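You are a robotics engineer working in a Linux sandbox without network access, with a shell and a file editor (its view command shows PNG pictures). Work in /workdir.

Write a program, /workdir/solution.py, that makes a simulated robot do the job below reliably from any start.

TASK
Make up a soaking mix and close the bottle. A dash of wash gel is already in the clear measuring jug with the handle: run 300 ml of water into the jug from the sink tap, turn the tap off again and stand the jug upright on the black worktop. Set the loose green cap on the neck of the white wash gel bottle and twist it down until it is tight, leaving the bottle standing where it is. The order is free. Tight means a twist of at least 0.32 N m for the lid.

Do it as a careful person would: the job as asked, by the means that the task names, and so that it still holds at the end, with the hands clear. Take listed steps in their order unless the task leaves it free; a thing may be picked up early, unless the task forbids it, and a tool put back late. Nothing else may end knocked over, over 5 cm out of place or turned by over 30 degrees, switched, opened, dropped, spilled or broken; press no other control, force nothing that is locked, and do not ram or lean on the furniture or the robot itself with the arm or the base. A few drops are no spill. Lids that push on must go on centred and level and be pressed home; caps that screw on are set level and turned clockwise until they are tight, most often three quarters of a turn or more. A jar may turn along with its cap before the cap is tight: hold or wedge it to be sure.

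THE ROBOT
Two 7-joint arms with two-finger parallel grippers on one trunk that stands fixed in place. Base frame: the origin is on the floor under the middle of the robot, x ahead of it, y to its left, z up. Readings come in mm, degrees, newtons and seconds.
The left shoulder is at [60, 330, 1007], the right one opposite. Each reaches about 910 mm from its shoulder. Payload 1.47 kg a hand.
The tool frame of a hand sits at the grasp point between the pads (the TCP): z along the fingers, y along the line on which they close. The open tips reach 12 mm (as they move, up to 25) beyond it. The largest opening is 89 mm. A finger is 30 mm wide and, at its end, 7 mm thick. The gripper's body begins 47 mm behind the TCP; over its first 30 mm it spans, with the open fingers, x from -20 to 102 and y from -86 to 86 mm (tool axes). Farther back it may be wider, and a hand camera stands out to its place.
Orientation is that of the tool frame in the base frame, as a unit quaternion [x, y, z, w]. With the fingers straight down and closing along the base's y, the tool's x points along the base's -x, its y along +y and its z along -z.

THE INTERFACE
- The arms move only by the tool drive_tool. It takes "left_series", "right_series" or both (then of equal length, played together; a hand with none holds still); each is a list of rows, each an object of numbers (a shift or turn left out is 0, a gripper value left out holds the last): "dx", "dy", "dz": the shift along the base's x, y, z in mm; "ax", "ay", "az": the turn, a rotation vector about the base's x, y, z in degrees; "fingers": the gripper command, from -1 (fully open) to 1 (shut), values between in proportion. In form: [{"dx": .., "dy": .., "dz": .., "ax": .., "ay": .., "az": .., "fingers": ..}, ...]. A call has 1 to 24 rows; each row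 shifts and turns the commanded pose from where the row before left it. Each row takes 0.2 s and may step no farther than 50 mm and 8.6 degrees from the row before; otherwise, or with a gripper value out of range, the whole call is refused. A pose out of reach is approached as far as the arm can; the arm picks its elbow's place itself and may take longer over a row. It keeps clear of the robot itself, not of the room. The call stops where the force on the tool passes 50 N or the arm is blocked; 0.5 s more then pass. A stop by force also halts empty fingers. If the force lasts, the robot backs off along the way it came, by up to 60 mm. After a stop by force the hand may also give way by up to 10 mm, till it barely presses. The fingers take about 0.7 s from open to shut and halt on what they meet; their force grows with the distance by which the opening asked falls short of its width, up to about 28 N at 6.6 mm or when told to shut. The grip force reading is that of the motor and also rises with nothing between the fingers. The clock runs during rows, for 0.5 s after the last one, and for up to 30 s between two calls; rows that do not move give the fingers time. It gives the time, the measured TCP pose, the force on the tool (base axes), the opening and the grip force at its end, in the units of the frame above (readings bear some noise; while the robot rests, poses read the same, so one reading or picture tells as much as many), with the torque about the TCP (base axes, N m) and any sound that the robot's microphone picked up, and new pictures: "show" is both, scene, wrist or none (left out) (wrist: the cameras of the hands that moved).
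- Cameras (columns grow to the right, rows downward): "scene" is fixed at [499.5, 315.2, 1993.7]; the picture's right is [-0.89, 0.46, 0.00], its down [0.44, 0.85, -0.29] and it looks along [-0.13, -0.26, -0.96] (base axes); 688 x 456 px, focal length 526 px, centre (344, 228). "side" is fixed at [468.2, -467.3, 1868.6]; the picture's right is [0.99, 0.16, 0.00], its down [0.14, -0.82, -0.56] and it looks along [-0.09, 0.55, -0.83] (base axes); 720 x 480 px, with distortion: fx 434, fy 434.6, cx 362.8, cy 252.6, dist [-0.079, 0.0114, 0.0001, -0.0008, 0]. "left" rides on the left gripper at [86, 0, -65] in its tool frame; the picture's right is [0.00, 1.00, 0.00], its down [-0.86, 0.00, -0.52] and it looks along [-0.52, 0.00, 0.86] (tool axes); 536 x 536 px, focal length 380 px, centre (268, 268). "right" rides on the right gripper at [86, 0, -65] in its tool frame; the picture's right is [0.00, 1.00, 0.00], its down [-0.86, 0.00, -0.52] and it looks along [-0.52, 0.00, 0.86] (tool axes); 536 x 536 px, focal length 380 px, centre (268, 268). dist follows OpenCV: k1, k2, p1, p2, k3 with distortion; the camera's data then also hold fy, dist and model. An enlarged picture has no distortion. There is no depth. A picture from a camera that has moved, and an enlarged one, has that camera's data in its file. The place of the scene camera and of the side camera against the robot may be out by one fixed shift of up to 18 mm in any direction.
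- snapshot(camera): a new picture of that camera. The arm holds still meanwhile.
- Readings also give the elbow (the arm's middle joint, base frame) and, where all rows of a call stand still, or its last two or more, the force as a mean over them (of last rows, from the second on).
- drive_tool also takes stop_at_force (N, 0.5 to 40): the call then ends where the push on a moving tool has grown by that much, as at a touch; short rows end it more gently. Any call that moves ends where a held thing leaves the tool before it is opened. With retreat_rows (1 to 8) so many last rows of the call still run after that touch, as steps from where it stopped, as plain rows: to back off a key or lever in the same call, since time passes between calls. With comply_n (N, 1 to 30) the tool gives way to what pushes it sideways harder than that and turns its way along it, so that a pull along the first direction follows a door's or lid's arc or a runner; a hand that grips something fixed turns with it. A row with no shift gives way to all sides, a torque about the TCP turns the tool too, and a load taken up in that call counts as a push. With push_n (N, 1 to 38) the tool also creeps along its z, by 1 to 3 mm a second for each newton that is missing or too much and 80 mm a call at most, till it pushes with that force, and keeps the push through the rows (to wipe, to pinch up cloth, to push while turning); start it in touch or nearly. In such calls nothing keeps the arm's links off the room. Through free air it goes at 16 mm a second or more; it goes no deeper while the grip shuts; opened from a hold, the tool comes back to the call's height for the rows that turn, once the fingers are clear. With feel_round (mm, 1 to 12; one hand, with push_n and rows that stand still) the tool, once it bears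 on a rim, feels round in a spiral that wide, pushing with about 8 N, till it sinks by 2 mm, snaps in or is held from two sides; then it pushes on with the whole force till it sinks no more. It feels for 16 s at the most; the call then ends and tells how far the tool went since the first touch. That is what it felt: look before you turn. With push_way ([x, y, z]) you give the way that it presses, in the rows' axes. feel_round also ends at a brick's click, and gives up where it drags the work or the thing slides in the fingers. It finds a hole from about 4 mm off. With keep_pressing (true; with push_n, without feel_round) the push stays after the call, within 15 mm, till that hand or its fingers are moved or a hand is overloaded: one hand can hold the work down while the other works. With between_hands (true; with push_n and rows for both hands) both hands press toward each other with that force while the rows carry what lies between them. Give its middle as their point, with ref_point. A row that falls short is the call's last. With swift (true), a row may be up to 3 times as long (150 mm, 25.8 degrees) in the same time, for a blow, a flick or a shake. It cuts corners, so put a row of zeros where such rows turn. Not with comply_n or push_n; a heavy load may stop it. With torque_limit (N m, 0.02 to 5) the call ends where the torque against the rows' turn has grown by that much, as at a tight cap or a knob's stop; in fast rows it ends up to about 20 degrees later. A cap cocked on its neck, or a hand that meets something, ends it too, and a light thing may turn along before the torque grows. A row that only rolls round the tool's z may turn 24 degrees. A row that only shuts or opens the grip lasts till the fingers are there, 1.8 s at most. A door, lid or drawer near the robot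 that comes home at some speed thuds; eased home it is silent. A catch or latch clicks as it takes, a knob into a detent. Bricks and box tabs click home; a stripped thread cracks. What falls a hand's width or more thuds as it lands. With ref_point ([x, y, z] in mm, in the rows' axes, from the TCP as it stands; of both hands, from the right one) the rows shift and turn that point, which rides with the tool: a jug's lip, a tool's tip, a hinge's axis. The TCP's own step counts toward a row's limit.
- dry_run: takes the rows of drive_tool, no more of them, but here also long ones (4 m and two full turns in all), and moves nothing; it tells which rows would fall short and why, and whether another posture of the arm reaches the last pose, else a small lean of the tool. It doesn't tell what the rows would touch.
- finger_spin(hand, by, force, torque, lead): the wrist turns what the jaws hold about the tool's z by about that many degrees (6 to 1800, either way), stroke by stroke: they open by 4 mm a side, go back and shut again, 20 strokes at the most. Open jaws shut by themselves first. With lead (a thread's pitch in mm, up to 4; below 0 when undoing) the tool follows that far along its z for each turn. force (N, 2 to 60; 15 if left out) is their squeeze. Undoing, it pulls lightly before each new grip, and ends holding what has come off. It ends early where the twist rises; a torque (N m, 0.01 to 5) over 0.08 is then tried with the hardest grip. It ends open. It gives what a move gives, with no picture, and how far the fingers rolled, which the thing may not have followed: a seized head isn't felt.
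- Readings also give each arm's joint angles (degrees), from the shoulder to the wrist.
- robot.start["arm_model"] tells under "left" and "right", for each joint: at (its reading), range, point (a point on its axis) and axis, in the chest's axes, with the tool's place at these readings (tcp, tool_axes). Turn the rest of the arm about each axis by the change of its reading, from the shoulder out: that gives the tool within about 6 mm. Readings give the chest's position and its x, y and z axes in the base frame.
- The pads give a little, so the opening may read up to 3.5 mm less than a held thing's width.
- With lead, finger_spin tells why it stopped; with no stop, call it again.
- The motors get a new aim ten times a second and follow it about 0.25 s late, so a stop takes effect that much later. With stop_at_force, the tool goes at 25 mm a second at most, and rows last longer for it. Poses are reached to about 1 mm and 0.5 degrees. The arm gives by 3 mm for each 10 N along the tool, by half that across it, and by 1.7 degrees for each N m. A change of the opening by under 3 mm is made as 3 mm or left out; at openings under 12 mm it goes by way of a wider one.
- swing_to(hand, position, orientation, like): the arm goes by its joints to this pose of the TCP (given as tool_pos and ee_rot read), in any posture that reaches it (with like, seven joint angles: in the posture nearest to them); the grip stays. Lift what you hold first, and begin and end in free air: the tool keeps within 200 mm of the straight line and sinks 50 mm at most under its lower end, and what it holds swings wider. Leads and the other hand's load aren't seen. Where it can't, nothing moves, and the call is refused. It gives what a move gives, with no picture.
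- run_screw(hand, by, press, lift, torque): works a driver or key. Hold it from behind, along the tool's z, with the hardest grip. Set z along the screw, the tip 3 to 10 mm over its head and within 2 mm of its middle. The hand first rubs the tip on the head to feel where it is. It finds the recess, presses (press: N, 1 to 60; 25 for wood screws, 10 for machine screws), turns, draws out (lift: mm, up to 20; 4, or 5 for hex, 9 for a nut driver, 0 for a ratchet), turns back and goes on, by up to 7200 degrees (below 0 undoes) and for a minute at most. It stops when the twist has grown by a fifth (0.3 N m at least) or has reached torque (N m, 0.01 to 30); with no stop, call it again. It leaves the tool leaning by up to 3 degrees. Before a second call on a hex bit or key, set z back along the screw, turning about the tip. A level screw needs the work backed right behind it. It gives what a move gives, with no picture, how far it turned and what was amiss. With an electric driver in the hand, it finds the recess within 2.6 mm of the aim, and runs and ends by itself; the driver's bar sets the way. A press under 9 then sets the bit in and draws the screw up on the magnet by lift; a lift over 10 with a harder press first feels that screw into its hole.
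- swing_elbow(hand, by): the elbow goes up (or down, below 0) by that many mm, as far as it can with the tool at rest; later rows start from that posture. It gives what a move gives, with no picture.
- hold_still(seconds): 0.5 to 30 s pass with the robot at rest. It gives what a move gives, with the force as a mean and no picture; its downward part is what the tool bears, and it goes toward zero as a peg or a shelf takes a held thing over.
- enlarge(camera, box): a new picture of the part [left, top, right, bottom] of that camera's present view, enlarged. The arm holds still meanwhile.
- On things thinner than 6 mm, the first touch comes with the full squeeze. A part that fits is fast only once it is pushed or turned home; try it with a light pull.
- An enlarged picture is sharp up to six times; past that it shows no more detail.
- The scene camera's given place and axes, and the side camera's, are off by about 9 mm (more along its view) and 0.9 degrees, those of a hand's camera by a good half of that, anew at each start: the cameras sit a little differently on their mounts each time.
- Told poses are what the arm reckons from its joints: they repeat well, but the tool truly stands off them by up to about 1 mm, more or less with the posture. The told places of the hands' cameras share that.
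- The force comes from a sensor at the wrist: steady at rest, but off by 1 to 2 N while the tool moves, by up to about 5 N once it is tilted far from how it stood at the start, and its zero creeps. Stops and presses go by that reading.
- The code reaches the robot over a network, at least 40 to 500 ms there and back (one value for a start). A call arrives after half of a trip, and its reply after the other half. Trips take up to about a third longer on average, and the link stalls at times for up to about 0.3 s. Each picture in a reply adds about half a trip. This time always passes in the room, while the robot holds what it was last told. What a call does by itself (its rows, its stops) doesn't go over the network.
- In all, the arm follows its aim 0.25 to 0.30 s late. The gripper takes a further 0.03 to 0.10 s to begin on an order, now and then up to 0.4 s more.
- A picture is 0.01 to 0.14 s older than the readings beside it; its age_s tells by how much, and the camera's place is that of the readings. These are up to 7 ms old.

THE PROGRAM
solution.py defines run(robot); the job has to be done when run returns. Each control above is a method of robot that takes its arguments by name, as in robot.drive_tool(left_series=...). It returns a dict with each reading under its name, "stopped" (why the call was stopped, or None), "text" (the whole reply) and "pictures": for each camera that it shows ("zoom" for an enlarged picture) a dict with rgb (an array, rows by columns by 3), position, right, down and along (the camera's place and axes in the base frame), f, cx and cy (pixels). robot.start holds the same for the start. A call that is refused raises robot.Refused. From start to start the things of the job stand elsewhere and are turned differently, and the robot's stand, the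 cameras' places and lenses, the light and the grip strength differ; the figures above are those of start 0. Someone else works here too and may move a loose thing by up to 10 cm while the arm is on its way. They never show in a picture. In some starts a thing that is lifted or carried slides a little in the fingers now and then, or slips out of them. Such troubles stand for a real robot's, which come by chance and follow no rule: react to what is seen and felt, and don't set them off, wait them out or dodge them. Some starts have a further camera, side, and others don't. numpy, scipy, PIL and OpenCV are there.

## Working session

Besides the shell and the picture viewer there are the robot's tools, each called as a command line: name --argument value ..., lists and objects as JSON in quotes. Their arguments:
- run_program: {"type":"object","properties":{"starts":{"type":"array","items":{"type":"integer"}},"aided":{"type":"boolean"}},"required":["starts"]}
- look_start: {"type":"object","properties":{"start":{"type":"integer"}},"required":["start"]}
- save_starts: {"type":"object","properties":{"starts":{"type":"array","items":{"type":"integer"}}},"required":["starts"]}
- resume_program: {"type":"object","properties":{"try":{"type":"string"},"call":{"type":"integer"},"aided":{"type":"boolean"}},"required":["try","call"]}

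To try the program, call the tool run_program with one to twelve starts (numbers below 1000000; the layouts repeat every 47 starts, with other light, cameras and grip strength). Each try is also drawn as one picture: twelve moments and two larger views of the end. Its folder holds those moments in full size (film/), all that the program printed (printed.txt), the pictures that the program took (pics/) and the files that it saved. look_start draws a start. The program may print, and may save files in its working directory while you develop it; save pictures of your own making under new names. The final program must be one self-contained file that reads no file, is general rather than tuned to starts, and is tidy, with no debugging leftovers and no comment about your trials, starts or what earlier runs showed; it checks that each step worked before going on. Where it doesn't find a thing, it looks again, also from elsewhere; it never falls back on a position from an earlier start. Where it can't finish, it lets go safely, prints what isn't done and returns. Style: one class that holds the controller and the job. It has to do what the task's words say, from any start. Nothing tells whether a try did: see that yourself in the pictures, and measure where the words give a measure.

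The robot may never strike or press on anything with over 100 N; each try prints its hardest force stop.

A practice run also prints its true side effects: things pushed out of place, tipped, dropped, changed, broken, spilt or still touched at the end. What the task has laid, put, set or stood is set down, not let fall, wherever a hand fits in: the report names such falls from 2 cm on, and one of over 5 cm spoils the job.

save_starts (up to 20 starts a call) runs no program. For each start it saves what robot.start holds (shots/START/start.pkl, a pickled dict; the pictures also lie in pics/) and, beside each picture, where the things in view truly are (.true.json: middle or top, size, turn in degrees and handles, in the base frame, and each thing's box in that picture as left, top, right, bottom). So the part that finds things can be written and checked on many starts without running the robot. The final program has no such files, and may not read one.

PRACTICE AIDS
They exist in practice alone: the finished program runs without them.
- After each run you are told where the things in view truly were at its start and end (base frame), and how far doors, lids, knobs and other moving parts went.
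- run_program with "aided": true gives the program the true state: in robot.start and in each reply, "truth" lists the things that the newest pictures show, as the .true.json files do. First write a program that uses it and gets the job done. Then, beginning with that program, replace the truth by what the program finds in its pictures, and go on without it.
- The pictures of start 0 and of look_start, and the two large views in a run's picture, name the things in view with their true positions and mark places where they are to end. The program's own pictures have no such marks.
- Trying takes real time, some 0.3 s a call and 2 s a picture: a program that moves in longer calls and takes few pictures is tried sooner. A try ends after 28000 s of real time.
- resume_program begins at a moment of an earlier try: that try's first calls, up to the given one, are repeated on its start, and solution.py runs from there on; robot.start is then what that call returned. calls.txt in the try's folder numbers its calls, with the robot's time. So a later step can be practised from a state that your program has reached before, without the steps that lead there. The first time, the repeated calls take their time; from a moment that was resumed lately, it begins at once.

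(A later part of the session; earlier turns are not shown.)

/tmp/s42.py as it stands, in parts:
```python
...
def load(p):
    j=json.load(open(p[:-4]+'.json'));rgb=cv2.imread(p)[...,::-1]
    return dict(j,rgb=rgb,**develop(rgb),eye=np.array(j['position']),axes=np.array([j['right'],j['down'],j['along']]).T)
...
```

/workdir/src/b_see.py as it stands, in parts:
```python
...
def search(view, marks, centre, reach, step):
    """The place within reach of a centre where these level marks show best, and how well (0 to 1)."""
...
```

```bash
cd /workdir; python3 - <<'E'
import glob,re,pickle,numpy as np
st=pickle.load(open('shots/0/start.pkl','rb'));print(st['arm_model']['right']['range'])
for d in sorted(glob.glob('runs/*')):
    try: ls=open(d+'/log.txt').read().splitlines()
    except: continue
    for i,l in enumerate(ls):
        if l.startswith('>> hold_bottle'):
            prev=[x for x in ls[max(i-8,0):i] if re.match(r'\s*[\d.]+ l n=',x)]
            seg=[]
            for x in ls[i+1:i+14]:
                seg.append(x)
                if x.startswith(('<< hold','!! hold')): break
            r=[x for x in seg if 'stop_at_force' in x]
            if r and prev:
                g=lambda x:(re.search(r'(\[[-\d., ]+\]) F',x).group(1),re.search(r'q (\[.*?\])',x).group(1))
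                print(d[5:],'L',g(prev[-1])[0],'R',*g(r[0]),seg[-1][:30])
E
```

```text
[[-175.0, 175.0], [-116.0, 118.0], [-175.0, 175.0], [-3.0, 181.0], [-175.0, 175.0], [-95.0, 178.0], [-175.0, 175.0]]
013_start2 L [543.9, 231.2, 1183.5] R [577.2, 260.3, 1032.0] [56, 42, -25, 84, 127, 63, -126] << hold_bottle True cpu 2.8 wa
015_start0 L [380.3, 312.9, 1179.2] R [401.9, 337.5, 1032.5] [53, 36, -4, 89, 113, 63, -129] << hold_bottle True cpu 0.8 wa
017_start11 L [297.9, 3.9, 1179.1] R [333.1, 0.9, 1032.5] [108, -75, -80, 152, 35, 25, -111] << hold_bottle True cpu 1.2 wa
017_start12 L [648.8, 313.0, 1182.7] R [660.1, 337.4, 1032.1] [-111, -92, 84, 38, 22, 8, 74] << hold_bottle True cpu 2.2 wa
017_start14 L [575.9, 113.3, 1181.8] R [604.5, 134.2, 1030.9] [-81, -88, 89, 76, 0, 49, 88] << hold_bottle True cpu 1.8 wa
022_start0 L [371.8, 300.4, 1175.8] R [402.4, 337.4, 1031.9] [51, 36, -1, 88, 112, 62, -130] << hold_bottle True cpu 0.4 wa
024_start0 L [367.8, 301.8, 1176.8] R [391.5, 334.1, 1031.9] [57, 50, 27, 91, 32, -63, -39] << hold_bottle True cpu 0.9 wa
024_start47 L [371.2, 297.5, 1176.6] R [402.3, 327.3, 1032.0] [46, 28, 11, 99, 133, 45, -149] << hold_bottle True cpu 1.5 wa
026_start11 L [282.8, 3.8, 1175.7] R [331.9, 0.5, 1031.8] [108, -75, -80, 152, 34, 26, -111] << hold_bottle True cpu 1.3 wa
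026_start12 L [637.9, 300.7, 1179.1] R [664.4, 331.5, 1030.4] [49, 68, -4, 32, 132, 16, -129] << hold_bottle True cpu 1.4 wa
026_start13 L [429.2, 182.8, 1176.9] R [472.7, 208.6, 1030.9] [51, 25, -16, 107, 116, 71, -134] << hold_bottle True cpu 0.5 wa
026_start14 L [563.6, 106.6, 1180.2] R [605.2, 120.7, 1032.2] [46, 31, -26, 100, 120, 74, -130] << hold_bottle True cpu 1.3 wa
026_start5 L [475.6, 141.4, 1177.2] R [519.5, 165.3, 1032.1] [55, 30, -30, 104, 115, 82, -129] << hold_bottle True cpu 0.5 wa
026_start8 L [532.0, 36.2, 1180.1] R [579.1, 51.3, 1032.0] [59, 25, -45, 116, 122, 81, -132] << hold_bottle True cpu 0.6 wa
026_start9 L [414.6, 310.3, 1177.0] R [433.8, 344.7, 1032.6] [57, 61, 35, 71, 37, -64, -55] << hold_bottle True cpu 2.7 wa
028_start4 L [472.1, 260.9, 1176.2] R [500.3, 291.5, 1031.4] [60, 50, 9, 86, 37, -56, -31] << hold_bottle True cpu 3.0 wa
028_start47 L [370.2, 300.9, 1177.2] R [401.7, 335.4, 1032.2] [56, 40, -12, 84, 111, 73, -124] << hold_bottle True cpu 0.9 wa
028_start49 L [540.6, 229.6, 1176.0] R [566.5, 266.3, 1031.7] [-85, -86, 93, 57, -6, 49, 90] << hold_bottle True cpu 1.7 wa
028_start54 L [415.1, 397.3, 1176.4] R [431.3, 431.2, 1032.4] [52, 50, 17, 63, 146, 23, -160] << hold_bottle True cpu 4.4 wa
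028_start57 L [519.6, 347.3, 1177.0] R [534.7, 386.9, 1031.7] [-91, -88, 90, 45, 2, 30, 87] << hold_bottle True cpu 5.5 wa
028_start62 L [433.0, 185.0, 1176.1] R [464.5, 208.2, 1032.4] [57, 37, 11, 112, 34, -66, -23] << hold_bottle True cpu 0.2 wa
028_start63 L [564.4, 229.6, 1175.7] R [589.8, 265.8, 1032.5] [-93, -89, 87, 46, 4, 54, 87] << hold_bottle True cpu 1.3 wa
028_start64 L [425.4, 269.1, 1176.7] R [451.5, 297.3, 1031.8] [57, 47, 18, 93, 33, -61, -33] << hold_bottle True cpu 1.6 wa
033_start101 L [415.1, 398.4, 1176.3] R [431.2, 434.5, 1032.6] [-96, -70, 128, 65, -3, -37, 50] << hold_bottle True cpu 0.6 wa
033_start102 L [532.3, 36.3, 1179.7] R [572.0, 53.6, 1032.6] [-79, -59, 107, 130, 12, -53, 49] << hold_bottle True cpu 1.0 wa
033_start103 L [422.0, 311.2, 1176.8] R [449.4, 347.8, 1030.9] [-82, -66, 118, 93, 5, -44, 50] << hold_bottle True cpu 0.6 wa
033_start104 L [518.3, 347.1, 1176.3] R [534.6, 384.4, 1032.7] [-91, -81, 103, 47, -21, 30, 97] << hold_bottle True cpu 5.3 wa
033_start94 L [370.5, 300.7, 1177.0] R [393.9, 330.3, 1031.7] [-66, -68, 110, 106, 12, -42, 52] << hold_bottle True cpu 0.4 wa
033_start96 L [541.8, 229.2, 1176.6] R [566.2, 264.5, 1031.6] [49, 64, 42, 54, -128, 94, 107] << hold_bottle True cpu 1.3 wa
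033_start98 L [473.5, 261.1, 1177.1] R [499.8, 288.8, 1031.3] [-84, -63, 118, 100, 6, -47, 48] << hold_bottle True cpu 0.5 wa
033_start99 L [475.5, 142.0, 1176.7] R [518.6, 164.5, 1032.7] [154, -79, -92, 103, 21, 25, -102] << hold_bottle True cpu 0.5 wa
034_start107 L [430.4, 182.7, 1175.9] R [472.3, 206.7, 1032.5] [163, -77, -95, 96, 21, 37, -101] << hold_bottle True cpu 1.1 wa
034_start108 L [562.1, 105.3, 1180.4] R [606.8, 128.3, 1031.8] [153, -79, -92, 99, 4, 17, -84] << hold_bottle True cpu 4.5 wa
034_start109 L [432.2, 183.5, 1177.0] R [464.3, 205.0, 1032.5] [12, 26, 56, 119, -143, 64, 137] << hold_bottle True cpu 0.9 wa
034_start110 L [563.8, 228.0, 1176.1] R [595.1, 262.7, 1031.8] [52, 68, 34, 44, -123, 88, 105] << hold_bottle True cpu 1.7 wa
034_start111 L [427.0, 270.9, 1176.6] R [452.7, 300.5, 1032.0] [-70, -72, 104, 106, 8, -41, 61] << hold_bottle True cpu 0.3 wa
034_start113 L [445.2, 122.0, 1176.0] R [491.8, 139.9, 1031.0] [150, -80, -90, 106, 3, 32, -86] << hold_bottle True cpu 2.9 wa
034_start141 L [370.6, 300.4, 1176.4] R [395.0, 329.8, 1032.3] [-67, -65, 112, 106, 13, -42, 48] << hold_bottle True cpu 0.6 wa
034_start143 L [539.5, 228.7, 1176.3] R [565.6, 267.6, 1032.1] [-87, -78, 107, 55, -25, 52, 98] << hold_bottle True cpu 1.6 wa
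035_start101 L [416.0, 400.0, 1176.5] R [424.4, 440.0, 1031.2] [52, 54, 31, 65, -140, 47, 122] << hold_bottle True cpu 6.6 wa
035_start111 L [426.9, 268.5, 1176.5] R [451.4, 298.9, 1032.0] [-68, -70, 109, 105, 22, -34, 47] << hold_bottle True cpu 3.3 wa
035_start141 L [369.9, 301.5, 1177.1] R [393.5, 333.4, 1032.4] [-68, -64, 114, 105, 14, -42, 46] << hold_bottle True cpu 0.5 wa
036_start20 L [686.4, 247.0, 1181.2] R [720.1, 269.4, 1032.6] [26, 70, 46, 43, -155, 28, 114] << hold_bottle True cpu 0.3 wa
036_start21 L [622.4, 164.6, 1179.6] R [661.1, 176.5, 1032.4] [-116, -61, 130, 86, -12, -54, 50] << hold_bottle True cpu 2.1 wa
036_start23 L [372.5, 141.5, 1176.6] R [407.9, 157.9, 1031.1] [31, 8, 38, 131, -128, 65, 144] << hold_bottle True cpu 1.7 wa
036_start24 L [432.1, 161.0, 1176.0] R [475.2, 182.7, 1031.4] [155, -81, -91, 107, 17, 23, -99] << hold_bottle True cpu 0.7 wa
036_start25 L [498.2, 161.7, 1177.0] R [541.5, 186.8, 1031.8] [160, -78, -95, 94, 23, 28, -102] << hold_bottle True cpu 0.5 wa
036_start26 L [429.1, 57.1, 1175.6] R [466.9, 69.0, 1031.4] [-54, -58, 106, 141, 36, -43, 35] << hold_bottle True cpu 2.6 wa
036_start27 L [412.9, 171.4, 1176.1] R [446.6, 192.9, 1031.2] [22, 17, 43, 123, -140, 60, 144] << hold_bottle True cpu 0.8 wa
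036_start28 L [403.2, 317.9, 1176.4] R [424.7, 347.6, 1031.3] [-79, -65, 118, 97, 6, -46, 50] << hold_bottle True cpu 0.5 wa
036_start29 L [451.3, 351.8, 1176.3] R [469.8, 385.8, 1031.3] [-81, -80, 101, 81, 6, -29, 70] << hold_bottle True cpu 2.6 wa
036_start30 L [555.9, 190.5, 1176.2] R [594.1, 217.8, 1031.4] [-91, -71, 108, 98, 3, -46, 62] << hold_bottle True cpu 0.7 wa
038_start103 L [413.6, 310.7, 1176.9] R [440.8, 349.2, 1031.3] [-81, -66, 118, 94, 6, -45, 50] << hold_bottle True cpu 0.4 wa
038_start211 L [371.8, 140.6, 1177.1] R [406.8, 157.5, 1032.0] [35, 8, 34, 131, -128, 64, 144] << hold_bottle True cpu 1.2 wa
038_start212 L [432.3, 161.8, 1176.3] R [472.8, 183.7, 1031.6] [155, -81, -91, 108, 15, 23, -98] << hold_bottle True cpu 0.5 wa
038_start213 L [498.1, 161.6, 1176.3] R [541.2, 187.4, 1032.1] [161, -75, -96, 94, 28, 29, -105] << hold_bottle True cpu 0.5 wa
038_start214 L [428.9, 55.9, 1176.2] R [465.5, 71.1, 1032.4] [40, 0, 17, 138, -135, 57, 152] << hold_bottle True cpu 1.7 wa
038_start215 L [412.6, 171.1, 1175.6] R [444.5, 191.6, 1031.9] [-58, -68, 102, 128, 17, -42, 54] << hold_bottle True cpu 0.4 wa
038_start216 L [402.7, 318.4, 1176.5] R [423.7, 349.3, 1031.4] [-73, -68, 113, 97, 14, -39, 49] << hold_bottle True cpu 1.0 wa
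038_start66 L [445.2, 121.9, 1175.6] R [482.1, 139.2, 1031.9] [-61, -68, 101, 132, 16, -44, 56] << hold_bottle True cpu 3.1 wa
043_start418 L [436.5, 153.8, 1176.1] R [472.0, 172.2, 1030.6] [-59, -66, 107, 125, 34, -36, 38] << hold_bottle True cpu 0.8 wa
043_start46 L [374.7, 67.6, 1176.5] R [361.0, 62.1, 1032.3] [-22, -85, 89, 157, 10, -18, 76] !! hold_bottle RuntimeError('t
043_start46 L [374.0, 67.5, 1176.9] R [360.9, 61.9, 1033.0] [-22, -84, 89, 157, 10, -18, 76] !! hold_bottle RuntimeError('t
043_start46 L [373.9, 68.2, 1176.7] R [361.5, 62.6, 1032.5] [-22, -85, 88, 157, 7, -18, 78] !! hold_bottle RuntimeError('t
043_start46 L [375.5, 68.2, 1177.0] R [361.6, 61.6, 1032.6] [-22, -86, 88, 157, 6, -18, 80] !! hold_bottle RuntimeError('t
043_start46 L [373.1, 67.9, 1176.8] R [361.7, 62.4, 1032.1] [-22, -85, 87, 157, 4, -18, 81] !! hold_bottle RuntimeError('t
043_start46 L [374.6, 68.5, 1176.3] R [361.7, 60.9, 1032.0] [-22, -86, 87, 157, 3, -18, 82] !! hold_bottle RuntimeError('t
043_start46 L [374.2, 68.0, 1176.0] R [361.3, 61.6, 1031.8] [-22, -86, 86, 157, 2, -18, 83] !! hold_bottle RuntimeError('t
043_start46 L [373.6, 68.5, 1176.8] R [361.0, 62.1, 1031.6] [-22, -86, 86, 157, 0, -18, 85] !! hold_bottle RuntimeError('t
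```

View /workdir/runs/043_start46/film/07_209s.png

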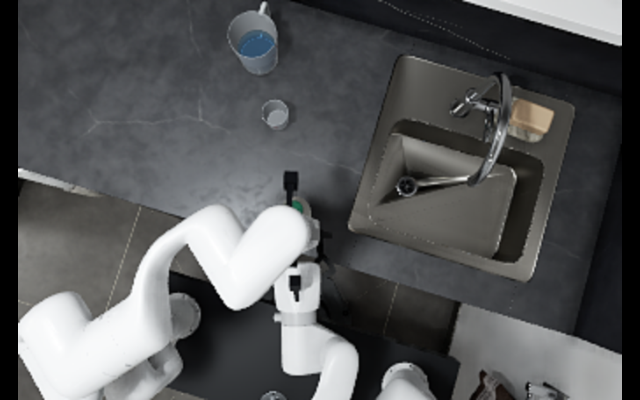

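```bash
cd /workdir; awk '$2>203 && $2<211' runs/043_start46/calls.txt; cat > solution.py <<'E'
import numpy as np
def run(robot):
    s=robot.start
    print(s['right_tool_pos'],s['right_elbow'],s['right_joint angles'])
    r=robot.dry_run(right_series=[dict(dx=8.2,dy=2.7)]*8)
    print(r['text'])
    print({k:v for k,v in r.items() if k not in('text','pictures')})
E
```

```text
113 206.0 s drive_tool
114 207.1 s hold_still
115 207.2 s snapshot
116 208.9 s drive_tool
117 209.7 s drive_tool
118 210.7 s drive_tool
```

resume_program --try "043_start46" --call 116

```text
start 46: the program ran to its end; ended at 209 s after 1 calls; force stops 0; side effects: none; picture: runs/046_start46/film.png
truly, at the start (base frame, mm): measuring jug middle [639.0, 40.0, 985.0], turned -107.0 degrees; black worktop top [630.0, 650.0, 920.0], turned -90.0 degrees; wash gel bottle middle [422.0, 81.0, 1019.0], turned -109.0 degrees
truly, at the end (base frame, mm): measuring jug middle [795.0, 291.0, 985.0], turned 0.0 degrees; black worktop top [630.0, 650.0, 920.0], turned -90.0 degrees; wash gel bottle middle [422.0, 82.0, 1019.0], turned -110.0 degrees; lid middle [422.0, 82.0, 1116.0], turned -127.0 degrees; tumble dryer power key middle [354.0, 173.0, 808.0], slid to -0.0 (shut 0.0, open 3.0); tumble dryer start key middle [354.0, 173.0, 772.0], slid to -0.0 (shut 0.0, open 3.0); dosing cup middle [633.0, 200.0, 955.0], turned -90.0 degrees; tumble dryer buzzer key middle [352.0, 214.0, 754.0], slid to -0.0 (shut 0.0, open 3.0); tumble dryer time key middle [352.0, 252.0, 754.0], slid to -0.0 (shut 0.0, open 3.0); tumble dryer level key middle [352.0, 291.0, 754.0], slid to -0.0 (shut 0.0, open 3.0); tumble dryer delay key middle [352.0, 329.0, 754.0], slid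 to -0.0 (shut 0.0, open 3.0); tumble dryer programme dial middle [345.0, 423.0, 783.0], turned to 0.0 degrees (shut -144.0, open 144.0)
truly, parts that move: sink tap turns from 0 (shut) to 50 (open) degrees: -0 at the start, -0 to 0.5 on the way, -0 at the end; tumble dryer power key slides from 0 (shut) to 3 (open) mm: -0 at the start, -0 to -0 on the way, -0 at the end; tumble dryer start key slides from 0 (shut) to 3 (open) mm: -0 at the start, -0 to -0 on the way, -0 at the end; tumble dryer buzzer key slides from 0 (shut) to 3 (open) mm: -0 at the start, -0 to -0 on the way, -0 at the end; tumble dryer time key slides from 0 (shut) to 3 (open) mm: -0 at the start, -0 to -0 on the way, -0 at the end; tumble dryer level key slides from 0 (shut) to 3 (open) mm: -0 at the start, -0 to -0 on the way, -0 at the end; tumble dryer programme dial turns from -144 (shut) to 144 (open) degrees: 0 at the start, 0 to 0 on the way, 0 at the end; tumble dryer delay key slides from 0 (shut) to 3 (open) mm: -0 at the start, -0 to -0 on the way, -0 at the end
[360.9, 62.1, 1032.2] [-189.9, -169.8, 1034.0] [-22.4, -84.9, 88.6, 156.6, 9.6, -18.0, 76.3]
right hand would fall short: row 1, 2, 3, 4, 5, 6, 7, 8 (row 1: the arm would meet the robot's body; short by 9.0 mm and 0.0 degrees; another posture of the arm reaches the last pose)
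{'stopped': None, 'right hand would fall short': "row 1, 2, 3, 4, 5, 6, 7, 8 (row 1: the arm would meet the robot's body; short by 9.0 mm and 0.0 degrees; another posture of the arm reaches the last pose)"}
```

```bash
cd /workdir; cat runs/03[3-9]*/printed.txt runs/04[0-3]*/printed.txt | grep -v "^Water in" | sed 's/[0-9.]\+/N/g' | cut -c1-110 | sort | uniq -c | sort -rn | head -30; for d in runs/03[3-9]* runs/04[0-3]*; do grep -H "^[a-z_]*: " $d/printed.txt | cut -c6-120 | uniq -c; done
```

```text
     14 step N tw N [('wash g', [N, N, N], N), ('lid', [N, N, N], N)]
     13 step N tw N [('wash g', [N, N, N], N), ('lid', [N, N, N], -N)]
     12 step N tw N [('wash g', [N, N, N], -N), ('lid', [N, N, N], N)]
     12 close_bottle: the right hand did not get to the bottle
      8 fill_jug: the jug is not to be seen
      6 palm twist N
      6 close_bottle: the cap is not to be seen
      3 close_bottle: the cap took a twist of only N N m
      3 close_bottle: the cap has slipped from the fingers
      2 after palm [('wash g', [N, N, N], N), ('lid', [N, N, N], -N)]
      2 after palm [('wash g', [N, N, N], -N), ('lid', [N, N, N], -N)]
      2 Not done: the cap
      1 gripped N [('wash g', [N, N, N], N), ('lid', [N, N, N], -N)]
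      1 gripped -N [('wash g', [N, N, N], N), ('lid', [N, N, N], N)]
      1 gripped -N [('wash g', [N, N, N], -N), ('lid', [N, N, N], N)]
      1 close_bottle: the cap is no longer where it was seen
      1 close_bottle: the cap has moved in the fingers
      1 close_bottle: the cap did not go over the neck
      1 after palm [('wash g', [N, N, N], N), ('lid', [N, N, N], N)]
      1 after palm [('wash g', [N, N, N], -N), ('lid', [N, N, N], N)]
      1 Not done: the water
      1 Not done: the full twist
      1 033_start103/printed.txt:close_bottle: the cap did not go over the neck
      1 033_start103/printed.txt:close_bottle: the cap is no longer where it was seen
      1 036_start22/printed.txt:close_bottle: the cap took a twist of only 0.27 N m
      1 037_start152/printed.txt:close_bottle: the cap has moved in the fingers
      1 037_start152/printed.txt:close_bottle: the cap has slipped from the fingers
      1 037_start22/printed.txt:close_bottle: the cap took a twist of only 0.31 N m
      8 039_start42/printed.txt:fill_jug: the jug is not to be seen
      2 042_start1307/printed.txt:close_bottle: the cap has slipped from the fingers
      6 042_start1307/printed.txt:close_bottle: the cap is not to be seen
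      4 042_start46/printed.txt:close_bottle: the right hand did not get to the bottle
      1 043_start1307/printed.txt:close_bottle: the cap took a twist of only 0.28 N m
      8 043_start46/printed.txt:close_bottle: the right hand did not get to the bottle
```

```bash
cd /workdir; for d in runs/035_* runs/041_*; do echo $d; cat $d/printed.txt | cut -c1-140; done
```

```text
runs/035_start101
palm twist 0.37052409114107465
after palm [('wash g', [433.0, 446.0, 1019.0], -26.0), ('lid', [433.0, 446.0, 1114.0], 21.0)]
gripped -0.000 [('wash g', [433.0, 446.0, 1019.0], -26.0), ('lid', [433.0, 446.0, 1114.0], 21.0)]
step 66.1 tw 0.300 [('wash g', [433.0, 446.0, 1019.0], -26.0), ('lid', [433.0, 446.0, 1114.0], 20.0)]
step 64.9 tw 0.460 [('wash g', [433.0, 446.0, 1019.0], -27.0), ('lid', [433.0, 446.0, 1114.0], 19.0)]
step 63.8 tw 0.500 [('wash g', [433.0, 446.0, 1019.0], -27.0), ('lid', [433.0, 446.0, 1114.0], 18.0)]
step 62.2 tw 0.480 [('wash g', [433.0, 446.0, 1019.0], -27.0), ('lid', [433.0, 446.0, 1114.0], 17.0)]
step 60.6 tw 0.530 [('wash g', [433.0, 446.0, 1019.0], -27.0), ('lid', [433.0, 446.0, 1114.0], 15.0)]
step 59.2 tw 0.540 [('wash g', [433.0, 446.0, 1019.0], -27.0), ('lid', [433.0, 446.0, 1114.0], 14.0)]
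step 57.4 tw 0.550 [('wash g', [433.0, 446.0, 1019.0], -27.0), ('lid', [433.0, 446.0, 1114.0], 12.0)]
step 56.2 tw 0.510 [('wash g', [433.0, 446.0, 1019.0], -27.0), ('lid', [433.0, 446.0, 1114.0], 12.0)]
step 54.5 tw 0.500 [('wash g', [433.0, 446.0, 1019.0], -27.0), ('lid', [433.0, 447.0, 1114.0], 10.0)]
step 53.1 tw 0.520 [('wash g', [433.0, 446.0, 1019.0], -27.0), ('lid', [433.0, 447.0, 1114.0], 9.0)]
step 51.6 tw 0.550 [('wash g', [433.0, 446.0, 1019.0], -27.0), ('lid', [433.0, 447.0, 1114.0], 9.0)]
step 50.2 tw 0.620 [('wash g', [433.0, 446.0, 1019.0], -27.0), ('lid', [433.0, 446.0, 1114.0], 9.0)]
runs/035_start111
palm twist 0.40588295864888474
after palm [('wash g', [459.0, 305.0, 1019.0], 152.0), ('lid', [459.0, 305.0, 1114.0], 36.0)]
gripped -0.020 [('wash g', [459.0, 305.0, 1019.0], 152.0), ('lid', [459.0, 305.0, 1114.0], 36.0)]
step 45.8 tw 0.370 [('wash g', [459.0, 305.0, 1019.0], 151.0), ('lid', [459.0, 305.0, 1114.0], 36.0)]
step 44.5 tw 0.440 [('wash g', [459.0, 305.0, 1019.0], 151.0), ('lid', [459.0, 305.0, 1114.0], 34.0)]
step 43.0 tw 0.480 [('wash g', [459.0, 305.0, 1019.0], 151.0), ('lid', [459.0, 305.0, 1114.0], 33.0)]
step 41.6 tw 0.490 [('wash g', [459.0, 305.0, 1019.0], 151.0), ('lid', [459.0, 305.0, 1114.0], 32.0)]
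step 39.8 tw 0.410 [('wash g', [459.0, 305.0, 1019.0], 151.0), ('lid', [459.0, 305.0, 1114.0], 30.0)]
step 38.6 tw 0.510 [('wash g', [459.0, 305.0, 1019.0], 150.0), ('lid', [459.0, 305.0, 1114.0], 29.0)]
step 37.0 tw 0.520 [('wash g', [459.0, 305.0, 1019.0], 150.0), ('lid', [459.0, 305.0, 1114.0], 28.0)]
step 35.7 tw 0.540 [('wash g', [459.0, 305.0, 1019.0], 150.0), ('lid', [459.0, 305.0, 1114.0], 27.0)]
step 34.0 tw 0.551 [('wash g', [459.0, 305.0, 1019.0], 150.0), ('lid', [458.0, 305.0, 1114.0], 26.0)]
step 32.8 tw 0.531 [('wash g', [458.0, 305.0, 1019.0], 150.0), ('lid', [458.0, 306.0, 1114.0], 25.0)]
step 31.0 tw 0.511 [('wash g', [459.0, 305.0, 1019.0], 150.0), ('lid', [458.0, 306.0, 1114.0], 24.0)]
step 29.7 tw 0.501 [('wash g', [459.0, 305.0, 1019.0], 150.0), ('lid', [458.0, 306.0, 1114.0], 23.0)]
step 28.2 tw 0.561 [('wash g', [459.0, 304.0, 1019.0], 150.0), ('lid', [458.0, 305.0, 1114.0], 23.0)]
step 26.6 tw 0.581 [('wash g', [459.0, 304.0, 1019.0], 150.0), ('lid', [458.0, 305.0, 1114.0], 23.0)]
runs/035_start141
palm twist 0.4040892791484796
after palm [('wash g', [400.0, 341.0, 1019.0], 52.0), ('lid', [400.0, 341.0, 1114.0], -3.0)]
gripped 0.000 [('wash g', [400.0, 341.0, 1019.0], 52.0), ('lid', [400.0, 341.0, 1114.0], -3.0)]
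step 51.1 tw 0.440 [('wash g', [400.0, 341.0, 1019.0], 52.0), ('lid', [400.0, 341.0, 1114.0], -4.0)]
step 49.9 tw 0.480 [('wash g', [400.0, 341.0, 1019.0], 52.0), ('lid', [400.0, 342.0, 1114.0], -5.0)]
step 48.2 tw 0.470 [('wash g', [400.0, 341.0, 1019.0], 52.0), ('lid', [400.0, 342.0, 1114.0], -6.0)]
step 46.5 tw 0.490 [('wash g', [401.0, 341.0, 1019.0], 51.0), ('lid', [400.0, 341.0, 1114.0], -7.0)]
step 45.3 tw 0.490 [('wash g', [401.0, 341.0, 1019.0], 51.0), ('lid', [400.0, 341.0, 1114.0], -7.0)]
step 43.9 tw 0.510 [('wash g', [401.0, 341.0, 1019.0], 51.0), ('lid', [401.0, 341.0, 1114.0], -8.0)]
step 42.3 tw 0.470 [('wash g', [401.0, 341.0, 1019.0], 51.0), ('lid', [401.0, 341.0, 1114.0], -9.0)]
step 40.6 tw 0.479 [('wash g', [401.0, 341.0, 1019.0], 51.0), ('lid', [401.0, 341.0, 1114.0], -10.0)]
step 39.2 tw 0.489 [('wash g', [401.0, 341.0, 1019.0], 51.0), ('lid', [400.0, 341.0, 1114.0], -11.0)]
step 37.7 tw 0.510 [('wash g', [401.0, 341.0, 1019.0], 51.0), ('lid', [400.0, 341.0, 1114.0], -12.0)]
step 36.1 tw 0.570 [('wash g', [401.0, 341.0, 1019.0], 51.0), ('lid', [400.0, 341.0, 1114.0], -14.0)]
step 35.1 tw 0.570 [('wash g', [401.0, 341.0, 1019.0], 51.0), ('lid', [401.0, 341.0, 1114.0], -14.0)]
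step 33.5 tw 0.689 [('wash g', [401.0, 341.0, 1019.0], 51.0), ('lid', [400.0, 341.0, 1114.0], -15.0)]
runs/041_start22
palm twist 0.42603462360513955
after palm [('wash g', [746.0, 352.0, 1019.0], 97.0), ('lid', [746.0, 352.0, 1114.0], -25.0)]
runs/041_start38
palm twist 0.3252996454509047
after palm [('wash g', [788.0, 424.0, 1019.0], -105.0), ('lid', [788.0, 424.0, 1114.0], -19.0)]
runs/041_start39
palm twist 0.3650146097202858
after palm [('wash g', [729.0, 241.0, 1019.0], -85.0), ('lid', [729.0, 241.0, 1114.0], -46.0)]
```

```bash
cd /workdir; for d in runs/033_* runs/034_* runs/036_start22 runs/038_start147 runs/038_start22 runs/038_start210; do [ -f $d/log.txt ] && grep -q palm_stroke $d/log.txt && { echo "== $d $(grep Twist $d/printed.txt)"; grep -E "<< plan_palm|<< palm_stroke" $d/log.txt | cut -c1-80; awk '/>> palm_stroke/{buf=""} {buf=buf"\n"$0} /<< palm_stroke/{last=buf} END{print last}' $d/log.txt | grep wrench | tail -9 | tr '\n' ';' | sed 's/  */ /g; s/wrench//g'; echo; }; done
```

```text
== runs/033_start100 Water in the jug: 298 ml. Twist on the cap: 0.44 N m.
<< plan_palm (49.40399879662561, 22, 84) cpu 0.9 water 297.8
<< palm_stroke 0.44488250022473264 cpu 0.1 water 297.8
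  -0.006 [ 3.3 0.4 39.9];  0.020 [ 0.1 0.1 40.1];  0.010 [-3.1 -0.8 39.4];  0.023 [-0.8 -1.1 38.7];  0.016 [-0.2 0.1 37.7];  0.018 [-2.3 -0.6 37.4];  0.153 [-1.7 -0.6 36.5];  0.293 [ 0.2 0.1 36.4];  0.381 [ 0.1 0.3 35.7];
== runs/033_start105 Water in the jug: 297 ml. Twist on the cap: 0.38 N m.
<< plan_palm (-8.291310928601824, 12, 84) cpu 0.0 water 296.9
<< palm_stroke 0.378504268835817 cpu 0.1 water 296.9
  -0.012 [-1.7 1.6 45.4];  0.058 [-0.7 1.2 47.1];  0.040 [-0.8 -0.4 44.6];  0.050 [-0.9 -2.2 44.2];  0.086 [-0.5 -1.9 44.5];  0.182 [-2.6 1.7 46.4];  0.341 [ 0.7 -2.9 44.7];  0.253 [-1.6 0. 46.4];  0.414 [ 0. -1.6 45. ];
== runs/033_start95 Water in the jug: 299 ml. Twist on the cap: 0.42 N m.
<< plan_palm (57.823670455902885, 12, 84) cpu 0.0 water 298.7
<< palm_stroke 0.4158228074869695 cpu 0.1 water 298.7
  0.037 [-1.3 -0.6 46. ];  0.024 [ 1.2 0.8 44.5];  0.043 [ 3.8 1.2 45. ];  0.050 [-1.8 -1.3 45.1];  0.107 [ 3.2 0.5 44.2];  0.145 [-2. -1.3 45.3];  0.237 [ 1.5 -0.6 43.8];  0.433 [ 1.6 -0.5 43.4];  0.344 [ 0.1 -0.2 43.5];
== runs/033_start97 Water in the jug: 303 ml. Twist on the cap: 0.39 N m.
<< plan_palm (54.93513425488117, 12, 84) cpu 0.0 water 303.4
<< palm_stroke 0.3873606661628478 cpu 0.1 water 303.4
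  0.033 [-2.8 -0.7 34.8];  0.010 [ 0.7 -0.2 40.9];  0.028 [-1.7 -0.4 40.3];  0.039 [ 2. 0.7 40.9];  0.037 [ 1.8 1. 40.4];  0.077 [ 0.6 -0.2 40.2];  0.199 [-1.6 -0.6 39. ];  0.324 [ 1.1 -0.3 40. ];  0.330 [-1.4 -0.5 38.9];
== runs/034_start106 Water in the jug: 303 ml. Twist on the cap: 0.39 N m.
<< plan_palm (42.93199729497862, 12, 84) cpu 0.0 water 302.6
<< palm_stroke 0.3932784105718269 cpu 0.1 water 302.6
  0.028 [-0.8 0.6 40.2];  0.041 [ 0.8 0.6 40.3];  0.033 [-0.6 0.6 40.3];  0.034 [-2.5 0.3 40.1];  0.039 [ 1.2 -0.1 39.9];  0.109 [ 1.5 -0.2 39.4];  0.250 [-2.1 0.3 39.4];  0.320 [-0.4 -0.3 38.5];  0.313 [ 0.6 -1.1 38.2];
== runs/034_start112 Water in the jug: 297 ml. Twist on the cap: 0.41 N m.
<< plan_palm (31.20775323725386, 22, 49) cpu 1.2 water 296.6
<< palm_stroke 0.0 cpu 0.1 water 296.6
<< plan_palm (31.283385479826833, 22, 49) cpu 1.2 water 296.6
<< palm_stroke 0.40585783564067845 cpu 0.0 water 296.6
  0.007 [ 0.5 -0.1 5.1];  0.004 [ 2. 0.4 16.4];  0.005 [ 3.3 0.6 29.2];  0.029 [ 1.3 0.1 36.5];  0.263 [-3.1 -0.5 35.6];  0.197 [-4.1 -1. 35.3];  0.133 [-1.6 -0.5 35.2];  0.308 [-0.6 -0.8 34.7];  0.315 [-1.6 0. 34.7];
== runs/034_start142 Water in the jug: 303 ml. Twist on the cap: 0.36 N m.
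<< plan_palm (57.447238876167155, 12, 84) cpu 0.0 water 303.3
<< palm_stroke 0.36015200859889296 cpu 0.1 water 303.3
  0.035 [ 2.2 0.7 45.4];  0.019 [ 0.2 -0.8 45.7];  0.042 [ 4.1 1.3 45.1];  0.041 [-0.2 -0.1 47. ];  0.100 [ 4.4 -0.3 45.7];  0.075 [ 0.1 -1.3 45.7];  0.220 [ 3.6 0. 45.4];  0.353 [-0.5 -0.4 45.3];  0.367 [ 2.9 -0.3 45. ];
== runs/034_start144 Water in the jug: 299 ml. Twist on the cap: 0.35 N m.
<< plan_palm (54.95503423895487, 12, 84) cpu 0.0 water 298.8
<< palm_stroke 0.349710293447658 cpu 0.1 water 298.8
  0.015 [-0.8 0.4 40.8];  0.011 [ 3.8 1.5 40.6];  0.019 [-0.9 0.1 40.6];  -0.009 [ 1.5 -0.2 40.3];  -0.005 [ 2.2 0.2 39.9];  0.072 [-1.9 -0.3 39. ];  0.282 [ 2.1 -0.8 38.9];  0.263 [-1.1 -0.7 38.8];  0.305 [ 1. -0.5 39.3];
== runs/036_start22 Water in the jug: 297 ml. Twist on the cap: 0.43 N m.
<< plan_palm (44.307510100538536, 32, 84) cpu 1.7 water 296.9
<< palm_stroke 0.27324082690545726 cpu 0.1 water 296.9
<< plan_palm (44.17731309950316, 32, 84) cpu 1.9 water 296.9
<< palm_stroke 0.42772805524927665 cpu 0.0 water 296.9
  0.023 [ 1.3 -0.7 4.4];  0.045 [ 2.6 -1.1 15.6];  0.031 [ 3.5 -0.4 27.6];  0.029 [ 4. 0. 33.9];  0.069 [ 1.2 -0.6 33.9];  0.313 [-2.5 -1.1 33.5];  0.326 [-3.1 -0.4 32.7];  0.217 [-1.5 -1.2 31.8];  0.338 [-1.1 -0.5 32.3];
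== runs/038_start147 Water in the jug: 297 ml. Twist on the cap: 0.36 N m.
<< plan_palm (49.244056888573816, 22, 84) cpu 0.9 water 297.2
<< palm_stroke 0.36397797904357265 cpu 0.1 water 297.2
  0.043 [ 2.5 0.8 41.4];  0.044 [-0.4 -0.2 41.1];  0.066 [ 2.2 0. 40.2];  0.061 [ 0.8 -0.5 39. ];  0.082 [-0.4 -1. 38.6];  0.190 [-0.5 -1. 37.9];  0.175 [ 1.7 -0.2 37.6];  0.304 [-1.3 -0.2 36.8];  0.014 [ 0.05 -0.02 -0.21];
== runs/038_start22 Water in the jug: 299 ml. Twist on the cap: 0.46 N m.
<< plan_palm (44.388583573392886, 32, 84) cpu 1.5 water 299.5
<< palm_stroke 0.4582075438742453 cpu 0.1 water 299.5
  0.072 [ 0.4 -1.4 33.3];  0.062 [-2. -1.7 32.7];  0.185 [ 2.4 -1.1 32.7];  0.166 [-2.9 -0.6 31.9];  0.110 [-0.1 -0.5 31.6];  0.324 [ 0.5 -0.7 32.5];  0.339 [ 1.1 -0.8 31.7];  0.330 [ 0.1 -0.3 32.4];  0.006 [ 1.15 -0.26 -0.86];
== runs/038_start210 Water in the jug: 302 ml. Twist on the cap: 0.43 N m.
<< plan_palm (44.233045723489425, 32, 84) cpu 1.8 water 301.5
<< palm_stroke 0.42823059350070997 cpu 0.1 water 301.5
  -0.029 [ 0.1 -0.8 34.6];  0.063 [ 0.4 -1.1 34.3];  0.060 [ 0.9 -1.2 33.7];  0.066 [-1.1 -0.9 32.8];  0.100 [ 0.3 -1.9 32.1];  0.235 [ 1.8 -1.5 32.2];  0.322 [ 0.1 -1.4 32.2];  0.314 [-0.4 -2. 31.4];  0.020 [-0.06 -0.69 -0.43];
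```

```bash
cd /workdir; tail -2 runs/043_start1307/calls.txt; cat > solution.py <<'E'
def run(robot):
    r=robot.dry_run(right_series=[dict(dx=8.2,dy=2.7)]*2)
    print(r)
    r=robot.dry_run(right_series=[dict(dx=-100,dz=-100,az=40)])
    print(r)
E
```

```text
296 528.4 s drive_tool
297 529.3 s drive_tool
```

resume_program --try "043_start1307" --call 297

```text
start 1307: the program ran to its end; ended at 530 s after 2 calls; force stops 0; side effects: none; picture: runs/047_start1307/film.png
truly, at the start (base frame, mm): measuring jug middle [517.0, 41.0, 985.0], turned -149.0 degrees; wash gel bottle middle [786.0, 433.0, 1019.0], turned -66.0 degrees; lid middle [570.0, 350.0, 928.0], turned -90.0 degrees
truly, at the end (base frame, mm): measuring jug middle [729.0, 117.0, 985.0], turned -117.0 degrees; wash gel bottle middle [779.0, 429.0, 1019.0], turned -137.0 degrees; sink tap middle [774.0, -283.0, 997.0], turned to -0.0 degrees (shut 0.0, open 50.0); lid middle [779.0, 429.0, 1114.0], turned -53.0 degrees
truly, parts that move: sink tap turns from 0 (shut) to 50 (open) degrees: -0 at the start, -0 to 0.2 on the way, -0 at the end; tumble dryer start key slides from 0 (shut) to 3 (open) mm: -0 at the start, -0 to -0 on the way, -0 at the end; tumble dryer buzzer key slides from 0 (shut) to 3 (open) mm: -0 at the start, -0 to -0 on the way, -0 at the end; tumble dryer time key slides from 0 (shut) to 3 (open) mm: -0 at the start, -0 to -0 on the way, -0 at the end; tumble dryer level key slides from 0 (shut) to 3 (open) mm: -0 at the start, -0 to -0 on the way, -0 at the end; tumble dryer delay key slides from 0 (shut) to 3 (open) mm: -0 at the start, -0 to -0 on the way, -0 at the end; tumble dryer programme dial turns from -144 (shut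) to 144 (open) degrees: 0 at the start, 0 to 0 on the way, 0 at the end
{'stopped': None, 'text': 'every row is in reach', 'every row is in reach': '', 'pictures': {}}
{'stopped': None, 'text': 'every row is in reach', 'every row is in reach': '', 'pictures': {}}
```

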